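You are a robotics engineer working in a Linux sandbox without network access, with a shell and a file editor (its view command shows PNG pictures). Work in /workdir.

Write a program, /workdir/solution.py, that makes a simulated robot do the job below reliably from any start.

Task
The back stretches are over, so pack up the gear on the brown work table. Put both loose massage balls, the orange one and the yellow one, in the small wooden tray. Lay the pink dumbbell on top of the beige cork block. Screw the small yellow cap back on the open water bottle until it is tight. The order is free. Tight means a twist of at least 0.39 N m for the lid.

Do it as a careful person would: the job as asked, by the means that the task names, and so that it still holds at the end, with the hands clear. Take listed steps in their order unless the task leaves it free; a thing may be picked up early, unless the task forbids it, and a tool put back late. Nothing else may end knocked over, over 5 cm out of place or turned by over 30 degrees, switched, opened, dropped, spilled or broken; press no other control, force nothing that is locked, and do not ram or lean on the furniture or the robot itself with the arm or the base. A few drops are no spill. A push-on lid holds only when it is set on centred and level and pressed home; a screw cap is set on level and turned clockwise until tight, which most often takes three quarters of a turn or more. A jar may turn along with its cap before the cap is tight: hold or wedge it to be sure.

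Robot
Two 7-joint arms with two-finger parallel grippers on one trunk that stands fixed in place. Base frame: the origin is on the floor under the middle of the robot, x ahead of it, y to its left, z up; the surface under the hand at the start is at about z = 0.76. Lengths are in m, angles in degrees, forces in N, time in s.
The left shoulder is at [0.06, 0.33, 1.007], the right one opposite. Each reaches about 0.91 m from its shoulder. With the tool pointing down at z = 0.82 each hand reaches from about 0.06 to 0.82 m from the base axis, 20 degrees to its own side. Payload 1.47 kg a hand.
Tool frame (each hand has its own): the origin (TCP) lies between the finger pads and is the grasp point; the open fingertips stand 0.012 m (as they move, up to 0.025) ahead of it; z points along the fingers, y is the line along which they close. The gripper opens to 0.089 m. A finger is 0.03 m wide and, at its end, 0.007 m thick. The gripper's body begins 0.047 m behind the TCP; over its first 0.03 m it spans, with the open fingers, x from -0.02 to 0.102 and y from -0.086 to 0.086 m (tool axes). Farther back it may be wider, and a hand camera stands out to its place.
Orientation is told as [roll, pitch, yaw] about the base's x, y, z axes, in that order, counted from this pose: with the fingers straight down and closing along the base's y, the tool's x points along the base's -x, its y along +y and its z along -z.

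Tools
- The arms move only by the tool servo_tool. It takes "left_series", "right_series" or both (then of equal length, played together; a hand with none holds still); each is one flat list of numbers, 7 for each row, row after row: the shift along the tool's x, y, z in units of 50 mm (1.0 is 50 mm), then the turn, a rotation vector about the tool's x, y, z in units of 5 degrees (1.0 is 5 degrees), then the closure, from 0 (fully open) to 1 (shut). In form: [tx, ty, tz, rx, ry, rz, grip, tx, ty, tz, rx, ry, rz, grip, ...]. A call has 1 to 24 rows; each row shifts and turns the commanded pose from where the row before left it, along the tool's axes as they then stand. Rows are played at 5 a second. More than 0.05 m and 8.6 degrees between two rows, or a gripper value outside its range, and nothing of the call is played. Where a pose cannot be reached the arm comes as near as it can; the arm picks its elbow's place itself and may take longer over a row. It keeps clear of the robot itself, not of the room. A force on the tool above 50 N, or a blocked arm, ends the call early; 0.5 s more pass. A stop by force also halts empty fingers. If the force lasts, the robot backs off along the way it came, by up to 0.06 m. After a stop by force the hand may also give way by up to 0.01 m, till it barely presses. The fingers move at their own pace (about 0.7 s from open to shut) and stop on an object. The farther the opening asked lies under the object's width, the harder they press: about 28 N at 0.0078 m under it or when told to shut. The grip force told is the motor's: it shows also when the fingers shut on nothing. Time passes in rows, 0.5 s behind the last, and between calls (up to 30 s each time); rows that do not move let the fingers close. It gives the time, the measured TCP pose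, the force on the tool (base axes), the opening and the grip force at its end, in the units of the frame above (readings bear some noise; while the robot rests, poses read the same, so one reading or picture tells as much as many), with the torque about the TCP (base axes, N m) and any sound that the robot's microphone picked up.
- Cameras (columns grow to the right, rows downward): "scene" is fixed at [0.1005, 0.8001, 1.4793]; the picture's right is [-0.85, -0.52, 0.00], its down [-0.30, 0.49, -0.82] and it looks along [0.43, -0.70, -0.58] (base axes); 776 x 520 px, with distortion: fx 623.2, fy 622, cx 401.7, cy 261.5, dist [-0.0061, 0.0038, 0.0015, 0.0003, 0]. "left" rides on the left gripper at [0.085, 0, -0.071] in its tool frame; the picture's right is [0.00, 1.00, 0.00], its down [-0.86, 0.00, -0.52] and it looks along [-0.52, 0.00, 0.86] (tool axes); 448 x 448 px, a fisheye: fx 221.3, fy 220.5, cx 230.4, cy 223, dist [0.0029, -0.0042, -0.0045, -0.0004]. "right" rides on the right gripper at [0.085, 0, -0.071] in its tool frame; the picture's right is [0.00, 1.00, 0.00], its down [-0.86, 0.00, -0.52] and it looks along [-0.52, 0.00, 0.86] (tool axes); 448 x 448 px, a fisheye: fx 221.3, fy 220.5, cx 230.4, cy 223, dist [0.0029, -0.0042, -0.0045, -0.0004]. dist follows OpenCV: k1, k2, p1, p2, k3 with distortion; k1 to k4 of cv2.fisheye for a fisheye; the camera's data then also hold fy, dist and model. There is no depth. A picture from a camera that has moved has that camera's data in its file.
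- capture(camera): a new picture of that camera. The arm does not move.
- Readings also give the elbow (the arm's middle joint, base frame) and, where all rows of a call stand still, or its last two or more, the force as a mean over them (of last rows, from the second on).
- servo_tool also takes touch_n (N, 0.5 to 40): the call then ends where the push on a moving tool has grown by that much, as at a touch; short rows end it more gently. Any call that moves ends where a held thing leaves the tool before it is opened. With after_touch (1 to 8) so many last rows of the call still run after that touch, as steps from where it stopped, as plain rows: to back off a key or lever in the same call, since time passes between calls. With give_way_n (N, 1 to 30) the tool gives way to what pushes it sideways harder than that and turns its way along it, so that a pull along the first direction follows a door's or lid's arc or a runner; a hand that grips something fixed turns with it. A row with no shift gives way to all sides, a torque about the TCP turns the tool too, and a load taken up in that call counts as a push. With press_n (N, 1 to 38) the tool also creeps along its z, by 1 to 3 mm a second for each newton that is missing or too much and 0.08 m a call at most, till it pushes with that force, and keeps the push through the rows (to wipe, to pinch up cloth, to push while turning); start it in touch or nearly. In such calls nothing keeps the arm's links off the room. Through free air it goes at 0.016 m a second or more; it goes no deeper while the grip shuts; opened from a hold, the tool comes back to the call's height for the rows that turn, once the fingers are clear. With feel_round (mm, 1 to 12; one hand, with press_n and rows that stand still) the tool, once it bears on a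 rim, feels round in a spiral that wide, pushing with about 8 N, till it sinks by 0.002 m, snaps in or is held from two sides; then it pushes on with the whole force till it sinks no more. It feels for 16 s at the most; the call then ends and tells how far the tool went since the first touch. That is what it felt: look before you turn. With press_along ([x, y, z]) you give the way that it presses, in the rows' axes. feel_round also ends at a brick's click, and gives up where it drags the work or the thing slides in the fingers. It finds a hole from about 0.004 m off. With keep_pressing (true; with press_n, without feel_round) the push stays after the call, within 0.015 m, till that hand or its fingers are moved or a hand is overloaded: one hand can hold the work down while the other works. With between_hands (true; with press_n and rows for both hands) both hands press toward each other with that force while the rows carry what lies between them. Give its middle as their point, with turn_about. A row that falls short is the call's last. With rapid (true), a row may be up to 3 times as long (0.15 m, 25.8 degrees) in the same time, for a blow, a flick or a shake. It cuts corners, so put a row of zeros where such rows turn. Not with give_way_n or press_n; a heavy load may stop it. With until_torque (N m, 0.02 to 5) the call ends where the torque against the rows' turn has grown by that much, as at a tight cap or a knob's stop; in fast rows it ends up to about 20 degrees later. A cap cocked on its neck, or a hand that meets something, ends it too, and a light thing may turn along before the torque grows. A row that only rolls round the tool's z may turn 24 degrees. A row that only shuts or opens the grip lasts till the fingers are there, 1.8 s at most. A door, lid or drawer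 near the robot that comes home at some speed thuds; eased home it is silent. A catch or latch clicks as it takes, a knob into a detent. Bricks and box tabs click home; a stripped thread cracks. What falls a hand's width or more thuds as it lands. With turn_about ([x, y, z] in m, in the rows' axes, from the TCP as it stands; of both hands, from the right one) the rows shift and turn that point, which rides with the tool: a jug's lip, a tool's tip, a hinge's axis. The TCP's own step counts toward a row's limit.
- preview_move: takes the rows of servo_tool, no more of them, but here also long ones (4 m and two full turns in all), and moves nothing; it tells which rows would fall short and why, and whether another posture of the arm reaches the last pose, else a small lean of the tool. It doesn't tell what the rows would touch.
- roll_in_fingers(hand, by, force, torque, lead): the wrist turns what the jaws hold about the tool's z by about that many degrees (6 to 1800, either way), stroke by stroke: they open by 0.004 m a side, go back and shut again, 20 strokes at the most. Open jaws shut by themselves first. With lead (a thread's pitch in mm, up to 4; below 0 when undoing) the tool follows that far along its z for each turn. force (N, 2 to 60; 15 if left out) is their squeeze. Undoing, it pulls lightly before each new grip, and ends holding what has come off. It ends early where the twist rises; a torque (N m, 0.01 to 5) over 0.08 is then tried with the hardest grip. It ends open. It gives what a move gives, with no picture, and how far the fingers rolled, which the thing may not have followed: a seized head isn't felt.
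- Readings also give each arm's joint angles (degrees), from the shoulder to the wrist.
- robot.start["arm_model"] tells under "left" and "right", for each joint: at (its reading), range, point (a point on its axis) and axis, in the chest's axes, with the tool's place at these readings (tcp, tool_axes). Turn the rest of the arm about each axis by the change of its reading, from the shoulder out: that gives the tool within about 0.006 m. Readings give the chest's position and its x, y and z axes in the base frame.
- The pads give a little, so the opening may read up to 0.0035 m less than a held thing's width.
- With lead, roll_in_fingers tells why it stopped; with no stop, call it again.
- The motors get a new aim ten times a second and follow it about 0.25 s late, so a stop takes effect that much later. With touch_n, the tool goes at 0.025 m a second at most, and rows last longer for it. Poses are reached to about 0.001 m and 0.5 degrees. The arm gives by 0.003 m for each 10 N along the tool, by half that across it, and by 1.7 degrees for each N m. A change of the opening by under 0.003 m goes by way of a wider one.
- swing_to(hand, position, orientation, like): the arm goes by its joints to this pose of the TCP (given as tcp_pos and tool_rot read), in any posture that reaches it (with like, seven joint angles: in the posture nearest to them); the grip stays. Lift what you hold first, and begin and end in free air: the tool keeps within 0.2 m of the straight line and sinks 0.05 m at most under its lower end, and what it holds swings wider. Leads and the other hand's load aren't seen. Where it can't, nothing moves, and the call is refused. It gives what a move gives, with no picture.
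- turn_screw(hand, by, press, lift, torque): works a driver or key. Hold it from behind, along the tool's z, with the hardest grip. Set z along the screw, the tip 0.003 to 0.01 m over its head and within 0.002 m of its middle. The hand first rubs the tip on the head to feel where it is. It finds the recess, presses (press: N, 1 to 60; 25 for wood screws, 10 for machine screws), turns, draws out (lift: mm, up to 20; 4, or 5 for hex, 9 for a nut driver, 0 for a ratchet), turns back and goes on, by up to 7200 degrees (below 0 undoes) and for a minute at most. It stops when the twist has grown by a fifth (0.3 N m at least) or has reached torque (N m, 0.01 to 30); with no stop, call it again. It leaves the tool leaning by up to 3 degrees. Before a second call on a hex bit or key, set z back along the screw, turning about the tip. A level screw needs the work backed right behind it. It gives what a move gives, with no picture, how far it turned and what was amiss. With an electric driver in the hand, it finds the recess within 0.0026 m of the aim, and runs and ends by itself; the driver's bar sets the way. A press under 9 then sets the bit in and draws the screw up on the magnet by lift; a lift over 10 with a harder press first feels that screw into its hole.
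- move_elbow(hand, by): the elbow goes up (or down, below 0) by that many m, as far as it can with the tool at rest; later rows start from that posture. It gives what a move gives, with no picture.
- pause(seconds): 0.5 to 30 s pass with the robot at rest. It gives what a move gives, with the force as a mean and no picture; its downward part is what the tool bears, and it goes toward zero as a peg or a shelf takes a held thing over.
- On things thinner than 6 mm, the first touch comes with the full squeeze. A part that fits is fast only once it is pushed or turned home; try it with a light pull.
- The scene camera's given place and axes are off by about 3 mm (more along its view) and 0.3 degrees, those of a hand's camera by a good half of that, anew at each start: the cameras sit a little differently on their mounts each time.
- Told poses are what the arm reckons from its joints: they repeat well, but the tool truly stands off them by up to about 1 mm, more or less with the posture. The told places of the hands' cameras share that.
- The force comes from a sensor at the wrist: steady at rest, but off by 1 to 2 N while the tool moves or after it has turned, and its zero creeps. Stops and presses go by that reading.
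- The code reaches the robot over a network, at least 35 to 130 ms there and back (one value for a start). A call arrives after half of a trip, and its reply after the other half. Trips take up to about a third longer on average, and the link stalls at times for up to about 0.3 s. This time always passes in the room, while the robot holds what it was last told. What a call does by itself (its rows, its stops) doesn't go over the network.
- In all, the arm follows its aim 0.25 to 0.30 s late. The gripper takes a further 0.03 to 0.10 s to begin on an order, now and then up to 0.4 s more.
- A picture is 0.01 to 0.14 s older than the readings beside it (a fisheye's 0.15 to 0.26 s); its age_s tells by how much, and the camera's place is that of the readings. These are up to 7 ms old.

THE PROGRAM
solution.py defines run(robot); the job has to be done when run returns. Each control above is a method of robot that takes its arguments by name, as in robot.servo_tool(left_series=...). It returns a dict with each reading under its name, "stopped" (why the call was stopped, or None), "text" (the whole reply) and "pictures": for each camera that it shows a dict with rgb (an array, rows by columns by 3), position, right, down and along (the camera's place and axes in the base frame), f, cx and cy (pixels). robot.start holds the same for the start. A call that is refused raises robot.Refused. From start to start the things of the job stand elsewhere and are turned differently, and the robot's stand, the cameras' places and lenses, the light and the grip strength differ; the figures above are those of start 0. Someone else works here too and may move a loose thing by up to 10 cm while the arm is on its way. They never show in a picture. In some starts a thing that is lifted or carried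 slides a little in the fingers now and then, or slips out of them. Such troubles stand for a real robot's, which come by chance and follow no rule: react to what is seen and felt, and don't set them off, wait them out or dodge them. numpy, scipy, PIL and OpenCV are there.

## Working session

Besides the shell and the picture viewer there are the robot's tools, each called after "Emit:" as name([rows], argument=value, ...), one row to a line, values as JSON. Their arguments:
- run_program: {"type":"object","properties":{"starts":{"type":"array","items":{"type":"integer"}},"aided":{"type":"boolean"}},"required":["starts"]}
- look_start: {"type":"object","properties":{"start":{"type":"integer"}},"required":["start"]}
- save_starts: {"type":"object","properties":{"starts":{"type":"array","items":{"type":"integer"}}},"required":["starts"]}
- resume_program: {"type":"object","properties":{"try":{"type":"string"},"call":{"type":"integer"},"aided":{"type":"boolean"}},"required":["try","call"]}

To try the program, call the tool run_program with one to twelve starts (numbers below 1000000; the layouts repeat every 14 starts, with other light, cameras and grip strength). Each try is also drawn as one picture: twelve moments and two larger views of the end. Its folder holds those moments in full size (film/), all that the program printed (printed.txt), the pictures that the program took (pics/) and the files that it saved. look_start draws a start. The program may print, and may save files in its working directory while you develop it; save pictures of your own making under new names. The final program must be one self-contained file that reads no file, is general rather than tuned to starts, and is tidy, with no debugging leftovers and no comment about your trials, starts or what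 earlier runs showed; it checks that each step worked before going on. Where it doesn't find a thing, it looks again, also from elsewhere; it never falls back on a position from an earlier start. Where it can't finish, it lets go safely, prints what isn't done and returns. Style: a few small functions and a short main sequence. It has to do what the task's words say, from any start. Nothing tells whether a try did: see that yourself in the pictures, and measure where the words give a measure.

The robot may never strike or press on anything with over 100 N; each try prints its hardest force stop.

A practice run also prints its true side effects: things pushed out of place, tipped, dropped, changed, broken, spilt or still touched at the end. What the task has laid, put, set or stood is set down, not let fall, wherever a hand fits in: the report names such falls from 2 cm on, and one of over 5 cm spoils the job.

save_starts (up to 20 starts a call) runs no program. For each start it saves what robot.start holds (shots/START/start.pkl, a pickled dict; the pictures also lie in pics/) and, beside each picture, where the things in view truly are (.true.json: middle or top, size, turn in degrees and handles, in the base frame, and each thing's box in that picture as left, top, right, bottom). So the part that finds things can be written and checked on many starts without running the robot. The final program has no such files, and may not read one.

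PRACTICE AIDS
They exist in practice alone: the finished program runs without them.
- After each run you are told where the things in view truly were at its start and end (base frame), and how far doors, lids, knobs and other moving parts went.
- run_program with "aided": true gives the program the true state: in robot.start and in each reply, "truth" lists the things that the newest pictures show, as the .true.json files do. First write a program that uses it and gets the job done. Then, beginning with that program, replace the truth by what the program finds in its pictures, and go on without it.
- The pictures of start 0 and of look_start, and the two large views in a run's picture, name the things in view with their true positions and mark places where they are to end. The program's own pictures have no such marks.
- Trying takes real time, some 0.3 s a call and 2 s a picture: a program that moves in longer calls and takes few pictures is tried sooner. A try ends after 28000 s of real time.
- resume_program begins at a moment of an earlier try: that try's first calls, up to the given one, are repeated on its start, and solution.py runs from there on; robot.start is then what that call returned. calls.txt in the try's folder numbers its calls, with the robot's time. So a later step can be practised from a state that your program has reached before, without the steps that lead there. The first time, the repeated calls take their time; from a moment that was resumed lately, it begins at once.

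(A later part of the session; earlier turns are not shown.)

```bash
cd /workdir && wc -l src/*.py && cat src/10_head.py src/20_vision.py
```

```text
  254 src/10_head.py
  205 src/20_vision.py
  233 src/30_rig.py
  190 src/40_skills.py
  278 src/50_actions.py
 1160 total
"""Packs up the gear: balls into the tray, cap onto the bottle, dumbbell onto the cork block.

A thing's place is (x, y, height of its foot, turn). Lengths are in m and angles in radians.
"""
from collections import namedtuple
from contextlib import suppress
from functools import cache
from itertools import pairwise, product

import cv2
import numpy as np
from scipy import ndimage
from scipy.sparse.csgraph import dijkstra
from scipy.spatial.distance import cdist
from scipy.spatial.transform import Rotation

HANDS = ("left", "right")
OTHER = {"left": "right", "right": "left"}
BALLS = ("orange ball", "yellow ball")
UP = np.array([0.0, 0.0, 1.0])
FINGERS_DOWN = np.diag([-1.0, 1.0, -1.0])
DEG = np.pi / 180
ROUND = np.linspace(0, 2 * np.pi, 25)
TABLE = 0.76
WIDE = 0.089
LIFT = 0.045
HOVER = 0.07
RELEASE = 0.009
TOUCH = 4
TWIST = 0.5
TRIES, ROUNDS = 4, 2
EASY_REACH, FULL_REACH = 0.87, 0.895
STROKE, MOST_STROKES = 0.035, 4

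BALL_R = 0.0315
TRAY, TRAY_FLOOR, TRAY_WALL = (0.16, 0.09, 0.028), 0.006, 0.006
BLOCK = (0.228, 0.12, 0.076)
HANDLE_R, HANDLE_Z = 0.0135, 0.025
CAP_R, CAP_H = 0.016, 0.013
BOTTLE_R, CLASP_Z = 0.032, 0.125
RING_R, RING_Z = (0.0125, 0.0155), (0.1965, 0.2015)
BALL_PLAY = TRAY[0] / 2 - TRAY_WALL - BALL_R
CAP_SEATED, CAP_HOME = 0.2067, 0.204
GAP_SEATED, GAP_HOME = 0.008, 0.0032
SUPPORTS = ("block", "tray")
OBLONG = (*SUPPORTS, "dumbbell")
BELONGS = {**dict.fromkeys(BALLS, "tray"), "cap": "bottle", "dumbbell": "block"}
JOBS = {**dict.fromkeys(BALLS, "in the tray"), "tray": "back in its place", "cap": "tight on the bottle",
        "dumbbell": "on the block"}

# How well each thing has to match its outline to count as seen, in the order in which they are sought.
SEEN = {**dict.fromkeys(BALLS, 0.63), "dumbbell": 0.55, "cap": 0.55, "bottle": 0.32, "block": 0.62, "tray": 0.58}
FAMILIAR = 1.7

# How each thing is held: its width, the opening round it, the height of its middle, and the angles (degrees) to try.
Grip = namedtuple("Grip", "width opening height headings tilts leans")
GRIPS = {
    **dict.fromkeys(BALLS, Grip(2 * BALL_R, WIDE, BALL_R, range(0, 360, 15), (-15, 0, 15, 30, 42, 54), (-18, 0, 18))),
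    "cap": Grip(2 * CAP_R, 0.052, CAP_H / 2, range(0, 360, 15), range(-24, 33, 8), (0,)),
    "dumbbell": Grip(2 * HANDLE_R, 0.055, HANDLE_Z, (0, 180), range(-24, 49, 12), range(-32, 33, 8)),
}

# Where the left hand looks from (x, y, z, heading, tilt), the right one mirrored; it rests at the first.
LOOKOUTS = [(0.42, 0.40, 1.16, -0.2, 0.45), (0.68, 0.22, 1.16, 0, 0.7), (0.48, 0.02, 1.15, -0.5, 0.4),
            (0.68, 0.48, 1.14, 0, 0.6)]

# The space over the table that is searched and mapped.
CELL, SEARCH_RADIUS = 0.01, 1.0
GRID = np.moveaxis(np.mgrid[0.3:1.2:CELL, -0.7:0.62:CELL, TABLE:TABLE + 0.135:CELL], 0, -1)

# Ramps (from no to yes) that a pixel's hue, saturation and brightness have to pass.
COLOURS = {
    "orange ball": ([(8, 13), (38, 32)], [(0.64, 0.74)], [(0.7, 1.2)]),
    "yellow ball": ([(33, 40), (75, 66)], [(0.35, 0.55)], [(0.5, 0.9)]),
    "cap": ([(30, 38), (72, 64)], [(0.3, 0.5)], [(0.5, 0.9)]),
    "bottle": ([(28, 36), (72, 64)], [(0.25, 0.5)], [(0.7, 1.2)]),
    "bottle body": ([], [(0.4, 0.25)], [(0.6, 1.0)]),
    "dumbbell": ([(-42, -32), (2, -6)], [(0.3, 0.45)], [(0.4, 0.7)]),
    "block": ([(24, 28), (44, 39)], [(0.28, 0.38), (0.75, 0.66)], [(0.6, 1.0)]),
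    "tray": ([(23.5, 27.5), (44, 39)], [(0.25, 0.35)], [(0.4, 0.9)]),
    "ground": ([(-2, 5), (44, 39)], [(0.15, 0.25)], [(0.2, 0.4)]),
}

# Rounded boxes in each thing's own frame: middle, half sizes, rounding.
SOLIDS = {
    **{ball: [((0, 0, BALL_R), (0, 0, 0), BALL_R)] for ball in BALLS},
    "tray": [((0, 0, TRAY[2] / 2), np.divide(TRAY, 2) - 0.005, 0.005)],
    "block": [((0, 0, BLOCK[2] / 2), np.divide(BLOCK, 2) - 0.007, 0.007)],
    "dumbbell": [((x, 0, HANDLE_Z), (0.004, 0.011, 0.009), 0.016) for x in (-0.068, 0.068)]
    + [((0, 0, HANDLE_Z), (0.05, 0, 0), HANDLE_R)],
    "cap": [((0, 0, 0), (0, 0, 0), CAP_R)],
    "bottle": [((0, 0, 0.075), (0, 0, 0.075), BOTTLE_R), ((0, 0, 0.18), (0, 0, 0.02), 0.018)],
}

# Capsules round the arm in each link's own frame: link, one end, the other end, radius.
LINKS = [
    (1, (0, 0, 0), (0, 0, 0.08), 0.06), (1, (0.07, 0, 0.07), (0.16, 0, 0), 0.06),
    (2, (-0.08, 0, 0), (0, 0.052, 0), 0.062), (3, (0, 0, -0.075), (0.085, 0.078, -0.065), 0.058),
    (3, (0.09, 0.078, -0.01), (0.17, 0.078, 0), 0.057), (4, (-0.11, 0, -0.03), (0, 0, -0.04), 0.053),
    (5, (0, 0, 0.018), (0, 0.076, 0), 0.055), (5, (0.04, 0.076, 0), (0.1, 0.076, 0), 0.05),
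    (6, (0, -0.015, -0.112), (0, 0.015, -0.112), 0.042), (6, (0, -0.03, -0.075), (0, 0.03, -0.075), 0.033),
    (6, (-0.035, -0.01, -0.1), (-0.035, 0.01, -0.1), 0.025), (6, (0.055, 0, -0.108), (0.089, 0, -0.081), 0.023),
]

Crop = namedtuple("Crop", "colour weight draw pixel depth")
Choice = namedtuple("Choice", "cost hand position axes posture outside")
Hold = namedtuple("Hold", "name hand position axes place load")


class Trouble(Exception):
    """A step did not go as planned."""


# ---------------------------------------------------------------- geometry

def unit(v):
    return v / np.linalg.norm(v, axis=-1, keepdims=True)


def turn(vector):
    return Rotation.from_rotvec(vector).as_matrix()


def turn_between(a, b):
    return Rotation.from_matrix(b @ np.swapaxes(a, -1, -2)).as_rotvec()


def aim(heading, tilt, lean=0.0):
    """Tool axes with the camera toward heading, the fingers tilted that way from straight down and leant aside."""
    return turn(heading * UP) @ turn([lean, 0, 0]) @ turn([0, -tilt, 0]) @ np.diag([1.0, -1.0, -1.0])


def heading_of(axes):
    return np.arctan2(axes[0, 1], -axes[1, 1])


def wrapped(angle):
    return (angle + np.pi) % (2 * np.pi) - np.pi


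def placed(points, place):
    return np.asarray(points) @ turn(place[3] * UP).T + place[:3]


def within(points, place):
    return (points - place[:3]) @ turn(place[3] * UP)


def follow(position, axes, place, new_place):
    """Where a tool pose goes when it moves along with a thing."""
    return placed(within(position, place), new_place), turn((new_place[3] - place[3]) * UP) @ axes


def apart(a, b):
    return np.linalg.norm(a[:2] - b[:2])


def fingertip(opening):
    """How far the fingertips stand ahead of the TCP; they swing on links."""
    return np.sqrt(0.055 ** 2 - (opening / 2 - 0.009) ** 2) - 0.03


def lowest(axes, opening):
    """How far the lowest corner of the fingers is under the TCP."""
    return abs(axes[2]) @ (0.015, opening / 2 + 0.007, fingertip(opening))


def distance_to(name, place, points):
    local = within(points, place)
    gaps = [np.linalg.norm(np.maximum(abs(local - middle) - half, 0), axis=-1) - rounding
            for middle, half, rounding in SOLIDS[name]]
    if name == "tray":
        return np.maximum(gaps[0], (np.divide(TRAY[:2], 2) - TRAY_WALL - abs(local[..., :2])).min(axis=-1))
    return np.min(gaps, axis=0)


class Arm:
    """One arm's kinematics and shape. Joint angles come in batches, one posture to a row."""

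    def __init__(self, start, hand):
        model, chest, axes = start["arm_model"][hand], start["chest position"], np.array(start["chest axes"])
        self.side = 1 if hand == "right" else -1
        self.zero = np.radians(model["at"])
        self.low, self.high = (np.radians(model["range"]) + [8 * DEG, -8 * DEG]).T
        self.low[3], self.low[5], self.high[5] = np.radians([34, 12, 125])  # elbow and wrist stay moderately bent
        self.points, self.axes = model["point"] @ axes + chest, unit(model["axis"] @ axes)
        self.tcp = model["tcp"] @ axes + chest
        self.tool_axes = Rotation.from_matrix((model["tool_axes"] @ axes).T).as_matrix()
        self.shoulder = self.points[0]
        frames = self.link_frames()
        self.hull = np.array([[link, *(frames[link][0] + p @ frames[link][1]), radius]
                              for link, a, b, radius in LINKS for p in np.linspace(a, b, 3)])

    def link_frames(self):
        shoulder, _, upper, elbow, wrist, _, flange = self.points

        def frame(origin, along, toward, joint):
            return origin, np.array([along, unit(toward - (toward @ along) * along), self.side * self.axes[joint]])

        arm, forearm = unit(upper - shoulder), self.axes[4] * np.sign(self.axes[4] @ (wrist - elbow))
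        return {1: frame(shoulder, arm, elbow - upper, 1), 2: frame(upper, arm, elbow - upper, 3),
                3: frame(elbow, forearm, wrist - elbow, 3), 4: frame(wrist, forearm, wrist - elbow, 5),
                5: frame(wrist, self.tool_axes[:, 2], flange - wrist, 5), 6: (self.tcp, self.tool_axes.T)}

    def bearing(self, point):
        return np.arctan2(point[..., 1] - self.shoulder[1], point[..., 0] - self.shoulder[0])

    def links(self, q):
        """Each link's turn and shift away from the model's posture."""
        turns = turn(((q - self.zero)[..., None] * self.axes).reshape(-1, 3)).reshape(-1, 7, 3, 3)
        shifts = self.points - np.einsum("nlij,lj->nli", turns, self.points)
        for i in range(1, 7):
            shifts[:, i] = shifts[:, i - 1] + np.einsum("nij,nj->ni", turns[:, i - 1], shifts[:, i])
            turns[:, i] = turns[:, i - 1] @ turns[:, i]
        return turns, shifts

    def tool(self, q):
        turns, shifts = self.links(q)
        return turns[:, 6] @ self.tcp + shifts[:, 6], turns[:, 6] @ self.tool_axes

    def solve(self, q, position, axes, rounds=4, ease=np.ones(7)):
        """Goes from q to the tool poses by least joint motion, as the servo does; tells which got there."""
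        for _ in range(rounds):
            turns, shifts = self.links(q)
            tcp = turns[:, 6] @ self.tcp + shifts[:, 6]
            error = np.hstack([position - tcp, 0.3 * turn_between(turns[:, 6] @ self.tool_axes, axes)])
            hinges = np.einsum("nlij,lj->nli", turns, self.axes)
            levers = tcp[:, None] - np.einsum("nlij,lj->nli", turns, self.points) - shifts
            jacobian = np.concatenate([np.cross(hinges, levers), 0.3 * hinges], axis=2)
            eased = jacobian * np.asarray(ease)[:, None]
            step = (eased @ np.linalg.solve(jacobian.mT @ eased + 1e-5 * np.eye(6), error[..., None]))[..., 0]
            q = q + step / np.maximum(1, abs(step).max(axis=1, keepdims=True) / 0.4)
        return q, (np.linalg.norm(error, axis=1) < 5e-4) & ((q > self.low) & (q < self.high)).all(axis=1)

    def posture(self, position, axes, swivel=0.0, wrist=0.0):
        """Elbow-up postures for the tool poses."""
        q = np.tile([0, 0.3, swivel, 1.9, wrist, 1.0, 0], (len(position), 1))
        q[:, 0] = self.side * self.bearing(position) - swivel
        q, _ = self.solve(q, position, axes, 25, (1, 1, 0.02, 1, 1, 1, 20))
        q[:, 4::2] = wrapped(q[:, 4::2])
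        return self.solve(q, position, axes)

    def spheres(self, q, opening, load=()):
        """Middles and radii of spheres round the arm, its fingers and a load (x, y, z, radius in tool axes)."""
        finger = [(-0.009, 0.004, 0.006, 0.006), (0.009, 0.004, 0.006, 0.006), (-0.007, 0.008, 0.025, 0.009),
                  (0.007, 0.008, 0.025, 0.009), (0, 0.014, 0.046, 0.015), (0, 0.026, 0.072, 0.018)]
        hand = np.array([(x, side * (opening / 2 + out), fingertip(opening) - back, radius)
                         for x, out, back, radius in finger for side in (-1, 1)] + list(load))
        hull = np.vstack([self.hull, np.c_[[6] * len(hand), self.tcp + hand[:, :3] @ self.tool_axes.T, hand[:, 3]]])
        turns, shifts = self.links(q)
        link = hull[:, 0].astype(int)
        return np.einsum("nsij,sj->nsi", turns[:, link], hull[:, 1:4]) + shifts[:, link], hull[:, 4]


# ---------------------------------------------------------------- vision

def band(radii, heights, angles):
    return np.array([(r * np.cos(a), r * np.sin(a), z) for r, z, a in product(radii, heights, angles)])


@cache
def sphere():
    return np.vstack([band([np.cos(a)], [np.sin(a)], ROUND) for a in np.linspace(-1.4, 1.4, 9)])


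@cache
def coloured_parts(name):
    """Points on the convex parts that bear a thing's colour; of the clear bottle, that is its neck ring."""
    if name == "cap":
        return [band([CAP_R], (0, CAP_H - 0.001), ROUND)]
    if name == "bottle body":
        return [np.vstack([band([BOTTLE_R], (0, 0.145), ROUND), band(RING_R, RING_Z[:1], ROUND)])]
    if name == "bottle":
        return [band(RING_R, RING_Z, ROUND[i:i + 3]) for i in range(0, 24, 2)]
    return [np.vstack([corner + rounding * sphere()
                       for corner in np.unique(middle + np.array([*product((-1, 1), repeat=3)]) * half, axis=0)])
            for middle, half, rounding in SOLIDS[name]]


def silhouette(parts, size):
    """Fills the convex parts, given in pixels, on a square picture."""
    picture = np.zeros((4 * size, 4 * size), np.uint8)
    for part in parts:
        cv2.fillConvexPoly(picture, cv2.convexHull(np.round(32 * part + 12).astype(np.int32)), 255, shift=3)
    return cv2.resize(picture, (size, size), interpolation=cv2.INTER_AREA) / np.float32(255)


def ramp(values, zero, one):
    return np.clip((values - zero) / (one - zero), 0, 1)


class View:
    """A picture with its camera. Colours are counted against that of the bare table in it."""

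    def __init__(self, camera, robot_spheres):
        self.camera, self.position = camera, np.asarray(camera["position"])
        smooth = cv2.GaussianBlur(camera["rgb"].astype(np.float32) / 255, (0, 0), 0.7)
        hue, saturation, value = cv2.split(cv2.cvtColor(smooth, cv2.COLOR_RGB2HSV))
        hue = (hue + 90) % 360 - 90
        samples = self.sample(cv2.merge([hue, saturation, value]), GRID[8:-20, 20:-20, 0]).reshape(-1, 3)
        wood = samples[(abs(samples[:, 0] - 18) < 9) & (samples[:, 1] > 0.3) & (samples[:, 2] > 0.1)]
        table_hue, table_saturation, table_value = np.median(wood, axis=0) if len(wood) > 50 else (19, 0.5, 0.3)
        self.hue, self.value = hue - np.float32(0.7 * (table_hue - 19)), value / np.float32(table_value)
        self.saturation = 1 - (1 - saturation) * np.float32((0.5 / (1 - table_saturation)) ** 0.7)
        self.ground, self.free = self.likeness("ground"), np.ones_like(value)
        for middle, radius in robot_spheres:
            ray = middle - self.position
            if np.linalg.norm(ray) > radius + 0.03 and unit(ray) @ camera["along"] > 0.3:
                self.blot(self.free, middle + radius * sphere())

    def likeness(self, name):
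        channels = zip((self.hue, self.saturation, self.value), COLOURS[name])
        return np.prod([ramp(channel, *ends) for channel, ramps in channels for ends in ramps], axis=0)

    def project(self, points):
        camera, k = self.camera, self.camera["dist"]
        x, y, z = np.moveaxis((points - self.position) @ np.c_[camera["right"], camera["down"], camera["along"]], -1, 0)
        if camera["model"] == "fisheye":
            radius = np.hypot(x, y) + 1e-9
            angle = np.arctan2(radius, z)
            scale = angle * np.polyval([*k[::-1], 1], np.minimum(angle, 1.4) ** 2) / radius
            x, y = x * scale, y * scale
        else:
            x, y = np.clip([x, y] / np.maximum(z, 1e-3), -2, 2)
            r2 = x * x + y * y
            scale = np.polyval([k[4], k[1], k[0], 1], r2) + 2 * (k[2] * y + k[3] * x)
            x, y = x * scale + k[3] * r2, y * scale + k[2] * r2
        return np.float32(np.stack([camera["f"] * x + camera["cx"], camera["fy"] * y + camera["cy"]], axis=-1))

    def across(self, point):
        """The directions to the right and downward, square to the line of sight to a point."""
        along = unit(point - self.position)
        right = unit(np.cross(self.camera["down"], along))
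        return np.array([right, np.cross(along, right)])

    def sample(self, image, sheet):
        """What an image of this view holds where a sheet of points in space shows; 0 outside it."""
        return cv2.remap(image, self.project(sheet), None, cv2.INTER_LINEAR)

    def blot(self, image, points):
        outline = cv2.convexHull(np.round(self.project(points)).astype(np.int32))
        cv2.fillConvexPoly(image, outline, 0)
        cv2.polylines(image, [outline], True, 0, 4)

    def evidence(self, name, things):
        """An image of how much each pixel has a thing's colour and how much it counts: not where it may be hidden."""
        colour = self.likeness(name)
        least = ramp(self.value, 0.5, 0.9) if name in ("bottle", "cap") else 0.3
        weight = self.free * np.clip(colour + self.ground * (name != "cap"), least, 1)
        for other, place in things.items():
            if other != name and (name in SUPPORTS or other not in SUPPORTS):
                for part in coloured_parts(other):
                    self.blot(weight, placed(part, place))
        return cv2.merge([colour, weight])


def close_up(view, evidence, name, place, size=96):
    """Cuts out the surroundings of a place, with a function that draws the thing in them."""
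    points = placed(np.vstack(coloured_parts(name)), place)
    middle = points.mean(axis=0)
    pixel = 2 * (1.2 * np.linalg.norm(points - middle, axis=1).max() + 0.009) / size
    along, depth, axes = unit(middle - view.position), np.linalg.norm(middle - view.position), view.across(middle)
    sheet = middle + (np.mgrid[:size, :size].T - size / 2) * pixel @ axes

    def draw(at):
        rays = [placed(part, at) - view.position for part in coloured_parts(name)]
        return silhouette([ray @ axes.T / (ray @ along)[:, None] * depth / pixel + size / 2 for ray in rays], size)

    return Crop(*cv2.split(view.sample(evidence, sheet)), draw, pixel, depth)


def overlap(crops, place, slack=0.007):
    """How well a thing's outline covers its colour (0 to 1), where each camera may be off by some slack."""
    common, either = 0, 1
    for colour, weight, draw, pixel, _ in crops:
        shape, margin = draw(place), int(slack / pixel)
        gains = cv2.matchTemplate(np.pad(weight * colour, margin), shape, cv2.TM_CCORR)
        shape = np.roll(shape, np.subtract(np.unravel_index(gains.argmax(), gains.shape), margin), (0, 1))
        around = cv2.dilate(shape, np.ones((25, 25), np.uint8))
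        common += (weight * np.minimum(shape, colour)).sum()
        either += (weight * around * np.maximum(shape, colour)).sum() + 0.08 * shape.sum() / len(crops)
    return common / either


def fit(name, views, things, place):
    """Moves a thing's outline until it covers its colour in the views; gives the place and the match (0 to 1)."""
    crops = [close_up(view, view.evidence(name, things), name, place) for view in views]
    free = np.diag([0.001, 0.001, 0, 0.015])[[0, 1, 3] if name in OBLONG else [0, 1]]

    def misfit(at, blur):
        return np.concatenate([cv2.GaussianBlur(crop.weight * (crop.draw(at) - crop.colour), (0, 0), blur).ravel()
                               / (crop.depth + 0.1) for crop in crops])

    for blur in (6, 5, 4, 3, 2, 2):
        slopes = np.array([misfit(place + step / 2, blur) - misfit(place - step / 2, blur) for step in free])
        steps = np.linalg.solve(slopes @ slopes.T + 1e-3 * np.eye(len(free)), slopes @ misfit(place, blur))
        place = place - np.clip(steps, -8, 8) @ free
    return place, overlap(crops, place)


def guesses(name, views, things, foot, count=3, cell=0.004):
    """Likely places of a thing standing at the height foot: where the views agree on its colour and footprint."""
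    parts = coloured_parts(name)
    (x0, y0, _), (x1, y1, _) = GRID[0, 0, 0], GRID[-1, -1, 0]
    x, y = np.mgrid[x0:x1:cell, y0:y1:cell]

    def agreement(colour, height):
        sheet = np.dstack([x, y, np.full_like(x, foot + height)])
        shown, weight = np.moveaxis([view.sample(view.evidence(colour, things), sheet) for view in views], -1, 0)
        return (shown * weight).sum(axis=0) / (weight.sum(axis=0) + np.float32(0.1))

    agreed, scores = agreement(name, np.vstack(parts)[:, 2].mean()), []
    if name == "tray":
        agreed = np.max([agreed] + [agreement(ball, TRAY[2]) for ball in BALLS], axis=0)
    headings = np.arange(0, np.pi, 10 * DEG) if name in OBLONG else [0]
    for heading in headings:
        inside = silhouette([(part @ turn(heading * UP).T)[:, 1::-1] / cell + 40 for part in parts], 81)
        around = cv2.dilate(inside, np.ones((9, 9), np.uint8)) - inside
        scores.append(cv2.filter2D(agreed ** 3, -1, inside / inside.sum() - 0.6 * around / around.sum()))
    if name == "bottle":
        low, high = (cv2.GaussianBlur(agreement("bottle body", height), (0, 0), 4) for height in (0.05, 0.11))
        scores = [cv2.GaussianBlur(agreed ** 2, (0, 0), 3.5) * low * high]
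    scores = np.where(np.hypot(x, y) < SEARCH_RADIUS, scores, -1)
    for _ in range(count):
        k, i, j = np.unravel_index(scores.argmax(), scores.shape)
        yield np.array([x[i, j], y[i, j], foot, headings[k]])
        scores[:, np.hypot(x - x[i, j], y - y[i, j]) < 0.06] = -1


def find(name, views, things, last_seen):
    """A thing's best place in the views, and the match; less evidence will do where it was last seen."""
    def rated(guess):
        place, match = fit(name, views, things, guess)
        if name == "bottle":
            body = [close_up(view, view.evidence("bottle body", things), "bottle body", place) for view in views]
            match = (match + overlap(body, place)) / 2
        stayed = any(np.linalg.norm(place[:3] - old[:3]) < 0.015 for old in last_seen)
        return place, match * (FAMILIAR if stayed else 1)

    feet = [TABLE] + [TABLE + BLOCK[2]] * (name in BELONGS)
    likely = last_seen + [guess for foot in feet for guess in guesses(name, views, things, foot)]
    return rated(max(map(rated, likely), key=lambda candidate: candidate[1])[0])


def map_clutter(views, things):
    """The distance from each cell of GRID to whatever else stands on the table."""
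    solid = np.ones(GRID.shape[:3], bool)
    for view in views:
        known = view.ground + view.likeness("dumbbell") + view.likeness("cap")
        for level in range(GRID.shape[2]):
            solid[..., level] &= view.sample(known, GRID[:, :, level]) < 0.5
    for name, place in things.items():
        solid &= distance_to(name, place, GRID) > (0.03 if name == "bottle" else 0.01)
    solid = ndimage.binary_opening(solid, np.ones((2, 2, 1)))
    solid[..., 2:] = np.logical_and.accumulate(solid[..., 2:], axis=2)
    solid[..., :2] = solid[..., 2:3]
    return (ndimage.distance_transform_edt(~solid) - 0.7) * CELL
```

```bash
cd /workdir && cat src/30_rig.py
```

```text
# ---------------------------------------------------------------- the robot and what it knows

class Rig:
    """The robot's newest readings, the places of the things and the plain moves."""

    def __init__(self, robot):
        self.robot, self.readings = robot, dict(robot.start)
        self.arms = {hand: Arm(robot.start, hand) for hand in HANDS}
        self.closure = dict.fromkeys(HANDS, 0.0)
        self.things, self.clutter, self.hold = {}, np.zeros(GRID.shape[:3]), None
        self.tray_strokes, self.failed_grasps, self.cap_tight = [], [], False
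        self.random = np.random.default_rng(0)

    def call(self, control, **arguments):
        try:
            reply = getattr(self.robot, control)(**arguments)
        except self.robot.Refused as refusal:
            raise Trouble(f"{control} was refused: {refusal}") from refusal
        self.readings.update(reply)
        return reply

    def view(self, camera, mask_robot=True):
        """A new picture, taken once the arms have settled."""
        self.call("pause", seconds=0.5)
        spheres = [sphere for hand in HANDS for sphere in zip(*self.body(hand)) if mask_robot]
        return View(self.call("capture", camera=camera)["pictures"][camera], spheres)

    def pose(self, hand):
        angles = Rotation.from_euler("xyz", self.readings[f"{hand}_tool_rot"], degrees=True)
        return np.array(self.readings[f"{hand}_tcp_pos"]), angles.as_matrix() @ FINGERS_DOWN

    def joints(self, hand):
        return np.radians([self.readings[f"{hand}_joint angles"]])

    def opening(self, hand):
        return self.readings[f"{hand}_grip_width"]

    def play(self, hand, steps, **options):
        """Plays steps (shift and turn in tool axes); tells why they were stopped, if they were."""
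        rows = np.c_[np.divide(steps, [0.05] * 3 + [5 * DEG] * 3), [self.closure[hand]] * len(steps)]
        for first in range(0, len(rows), 24):
            reply = self.call("servo_tool", **{f"{hand}_series": rows[first:first + 24].ravel().tolist()}, **options)
            if reply["stopped"]:
                return reply["stopped"]
        return None

    def grip(self, hand, opening):
        self.closure[hand] = 1 - min(opening / WIDE, 1)
        self.play(hand, np.zeros((2, 6)))
        return self.opening(hand)

    def feel(self, hand, *poses, pace=0.03, **options):
        """Goes in straight lines through the poses; tells why it was stopped, if it was."""
        (position, axes), steps = self.pose(hand), []
        for goal, goal_axes in poses:
            shift, twist = goal - position, turn_between(axes, goal_axes)
            count = int(max(np.linalg.norm(shift) / pace, np.linalg.norm(twist) / (7 * DEG))) + 1
            for i in range(count):
                now = turn(twist * i / count) @ axes
                steps.append(np.r_[shift @ now, twist @ now] / count)
            position, axes = goal, goal_axes
        return self.play(hand, steps, **options)

    def move(self, hand, *poses, **options):
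        stopped = self.feel(hand, *poses, **options)
        if stopped or np.linalg.norm(self.pose(hand)[0] - poses[-1][0]) > 0.008:
            raise Trouble(f"the {hand} hand did not arrive: {stopped or 'it fell short'}")

    def held_place(self):
        """Where the held thing is, unless it has slid in the fingers."""
        hold = self.hold
        (position, axes), middle = self.pose(hold.hand), GRIPS[hold.name].height * UP
        foot = position + axes @ hold.axes.T @ (hold.place[:3] + middle - hold.position) - middle
        return np.r_[foot, hold.place[3] + heading_of(axes) - heading_of(hold.axes)]

    def load(self, hand):
        return self.hold.load if self.hold and self.hold.hand == hand else ()

    def body(self, hand):
        middles, radii = self.arms[hand].spheres(self.joints(hand), self.opening(hand), self.load(hand))
        return middles[0], radii

    def gaps(self, points, without=()):
        """How far points are from the things and the clutter."""
        gaps = [distance_to(name, place, points) for name, place in self.things.items() if name not in without]
        nearest = np.clip(points, GRID[0, 0, 0], GRID[-1, -1, -1])
        mapped = ndimage.map_coordinates(self.clutter, (nearest - GRID[0, 0, 0]).T / CELL, order=1, mode="nearest")
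        return np.min([*gaps, np.hypot(np.maximum(mapped.T, 0), np.linalg.norm(points - nearest, axis=-1))], axis=0)

    def clearance(self, hand, q, opening, load=(), without=(), other=None):
        """The least gap between each posture and the table, the things, the clutter and the other arm."""
        middles, radii = self.arms[hand].spheres(q, opening, load)
        others, other_radii = other or self.body(OTHER[hand])
        to_other = (cdist(middles.reshape(-1, 3), others) - other_radii).min(axis=1).reshape(middles.shape[:2])
        above_table = (middles[..., 2] - radii > TABLE).all(axis=1)
        return np.where(above_table, (np.minimum(to_other, self.gaps(middles, without)) - radii).min(axis=1), -1.0)


# ---------------------------------------------------------------- planning

def crowding(gap):
    """The cost of passing things closely; endless where they are touched."""
    return np.where(gap > 0, 3 * np.maximum(1 - gap / 0.025, 0) ** 2, np.inf)


def strain(arm, q):
    """The cost of postures near the joints' ends."""
    return (np.maximum(1 - np.minimum(q - arm.low, arm.high - q) / 0.4, 0) ** 2).sum(axis=1)


def trace(rig, hand, q, position, axes, steps, opening, **setting):
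    """Foresees straight moves from postures q: the postures at the end and the least gaps on the way."""
    arm = rig.arms[hand]
    q = np.broadcast_to(q, (len(position), 7))
    start, start_axes = arm.tool(q)
    twist, gap = turn_between(start_axes, axes), np.full(len(q), np.inf)
    for part in np.arange(1, steps + 1) / steps:
        q, reached = arm.solve(q, start + part * (position - start), turn(part * twist) @ start_axes)
        gap = np.minimum(gap, np.where(reached, rig.clearance(hand, q, opening, **setting), -1))
    return q, gap


def raised(arm, q):
    """Postures above this one, each higher and a little nearer the shoulder than the last."""
    (position,), axes = arm.tool(q)
    inward = unit((arm.shoulder - position) * [1, 1, 0]) * (apart(arm.shoulder, position) > 0.55)
    for rise in (0.07, 0.14, 0.21, 0.28):
        q, reached = arm.solve(q, position + rise * (UP + 0.4 * inward), axes, 8)
        if reached[0]:
            yield q


def plan_swing(rig, hand, start, goal):
    """Postures that lead clear of everything from start to goal, found on a small roadmap."""
    arm, opening, load = rig.arms[hand], rig.opening(hand), rig.load(hand)
    nodes = np.vstack([start, goal, lookout(arm), *raised(arm, start), *raised(arm, goal)])
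    allowance = max(0.003 - rig.clearance(hand, start, opening, load)[0], 0)
    for _ in range(4):
        a, b = np.triu_indices(len(nodes), 1)
        ways = np.linspace(nodes[a], nodes[b], 32, axis=1)
        gaps = rig.clearance(hand, ways.reshape(-1, 7), opening, load).reshape(len(a), -1)
        cost = np.zeros((len(nodes),) * 2)
        cost[a, b] = (0.5 + 0.3 * abs(nodes[a] - nodes[b]).max(axis=1)
                      + crowding(gaps.min(axis=1) + allowance * (a == 0))
                      + 20 * np.maximum(0.04 - gaps[:, 6:-6].min(axis=1), 0))
        total, onward = dijkstra(cost, directed=False, indices=1, return_predecessors=True)
        if np.isfinite(total[0]):
            route = [0]
            while route[-1] != 1:
                route.append(onward[route[-1]])
            return nodes[route]
        pairs = nodes[rig.random.integers(len(nodes), size=(2, 200))]
        fresh = pairs[0] + rig.random.random((200, 7)) * (pairs[1] - pairs[0]) + rig.random.normal(0, 0.2, (200, 7))
        fresh = np.clip(fresh, arm.low, arm.high)
        nodes = np.vstack([nodes, fresh[rig.clearance(hand, fresh, opening, load) > 0.05][:10]])
    raise Trouble(f"there is no clear way for the {hand} arm")


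def swing(rig, hand, goal):
    """Takes the arm by its joints to a posture."""
    arm = rig.arms[hand]
    if abs(goal - rig.joints(hand)).max() < 0.01:
        return
    for a, b in pairwise(plan_swing(rig, hand, rig.joints(hand), goal)):
        postures = np.linspace(a, b, int(abs(b - a)[:6].max() / (80 * DEG)) + 2)[1:]
        for q, position, axes in zip(postures, *arm.tool(postures)):
            angles = Rotation.from_matrix(axes @ FINGERS_DOWN).as_euler("xyz", degrees=True)
            reply = rig.call("swing_to", hand=hand, position=position.tolist(), orientation=angles.tolist(),
                             like=np.degrees(q).tolist())
            if reply["stopped"]:
                raise Trouble(f"the {hand} arm was stopped: {reply['stopped']}")


def lookout(arm, number=0):
    x, y, z, heading, tilt = LOOKOUTS[number]
    return arm.posture(np.array([[x, -arm.side * y, z]]), aim(-arm.side * heading, tilt)[None])[0]


def is_level(axes):
    return axes[..., 2:, 2] > -0.3


def way_out(axes):
    """The way a hand leaves a thing: straight back if it is level, else between that and straight up."""
    return unit(UP * ~is_level(axes) - axes[..., 2])


def rank_poses(rig, hand, poses, opening, seed=(), **setting):
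    """Sorts (position, axes, cost) by how well the hand gets in and out; adds the postures there and outside."""
    if not poses:
        return []
    arm = rig.arms[hand]
    position, axes, cost = map(np.array, zip(*poses))
    q, reached = arm.posture(position, axes, *seed)
    if not reached.any():
        return []
    position, axes, cost, q = position[reached], axes[reached], cost[reached], q[reached]
    outside, gap = trace(rig, hand, q, position + HOVER * way_out(axes), axes, 4, opening, **setting)
    gap = np.minimum(gap, rig.clearance(hand, q, opening, **setting))
    cost = cost + crowding(gap) + np.maximum(strain(arm, q), strain(arm, outside))
    return [Choice(cost[i], hand, position[i], axes[i], q[[i]], outside[[i]])
            for i in np.argsort(cost) if np.isfinite(cost[i])]


def vantage(name, axes, whence):
    """The level step away from a goal after which the hand and its load no longer hide it from the camera."""
    if name == "dumbbell":
        return np.copysign(0.09, axes[:2, 1] @ whence[:2]) * axes[:, 1] * [1, 1, 0]
    return -0.14 * (name in BALLS) * axes[:, 2] * [1, 1, 0]


def plan_carry(rig, hold, q, goals):
    """The lowest clear route from posture q to above a goal, by way of a pose from which the camera sees that."""
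    hand, opening = hold.hand, GRIPS[hold.name].width
    (start,), (start_axes,) = rig.arms[hand].tool(q)
    lifted, routes = start + LIFT * UP * (rig.clearance(hand, q, opening, hold.load)[0] < 0.01), []
    for goal, rise, aside in product(goals, (0, 0.05, 0.12, 0.2), (0, -0.1, 0.1, -0.2, 0.2)):
        above = goal.position + LIFT * UP
        before = above + vantage(hold.name, goal.axes, start - above)
        level = max(lifted[2], above[2]) + rise
        across = unit(np.cross(before - start + [1e-6, 0, 0], UP))
        halfway = np.r_[((start + before) / 2 + aside * across)[:2], level]
        poses = [(lifted, start_axes), (lifted + rise * way_out(start_axes), start_axes),
                 (halfway, turn(turn_between(start_axes, goal.axes) / 2) @ start_axes),
                 (before + rise * way_out(goal.axes), goal.axes), (before, goal.axes), (above, goal.axes)]
        routes.append((goal.cost + 8 * rise + 2 * abs(aside), poses))
    gap, worst = np.inf, 0
    for leg, steps in enumerate((1, 4, 12, 12, 4, 3)):
        position, axes = map(np.array, zip(*(poses[leg] for _, poses in routes)))
        q, leg_gap = trace(rig, hand, q, position, axes, steps, opening, load=hold.load, without=[hold.name])
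        gap, worst = np.minimum(gap, leg_gap), np.maximum(worst, strain(rig.arms[hand], q))
    costs = [cost for cost, _ in routes] + crowding(gap) + worst
    return costs.min(), routes[costs.argmin()][1] if np.isfinite(costs.min()) else None
```

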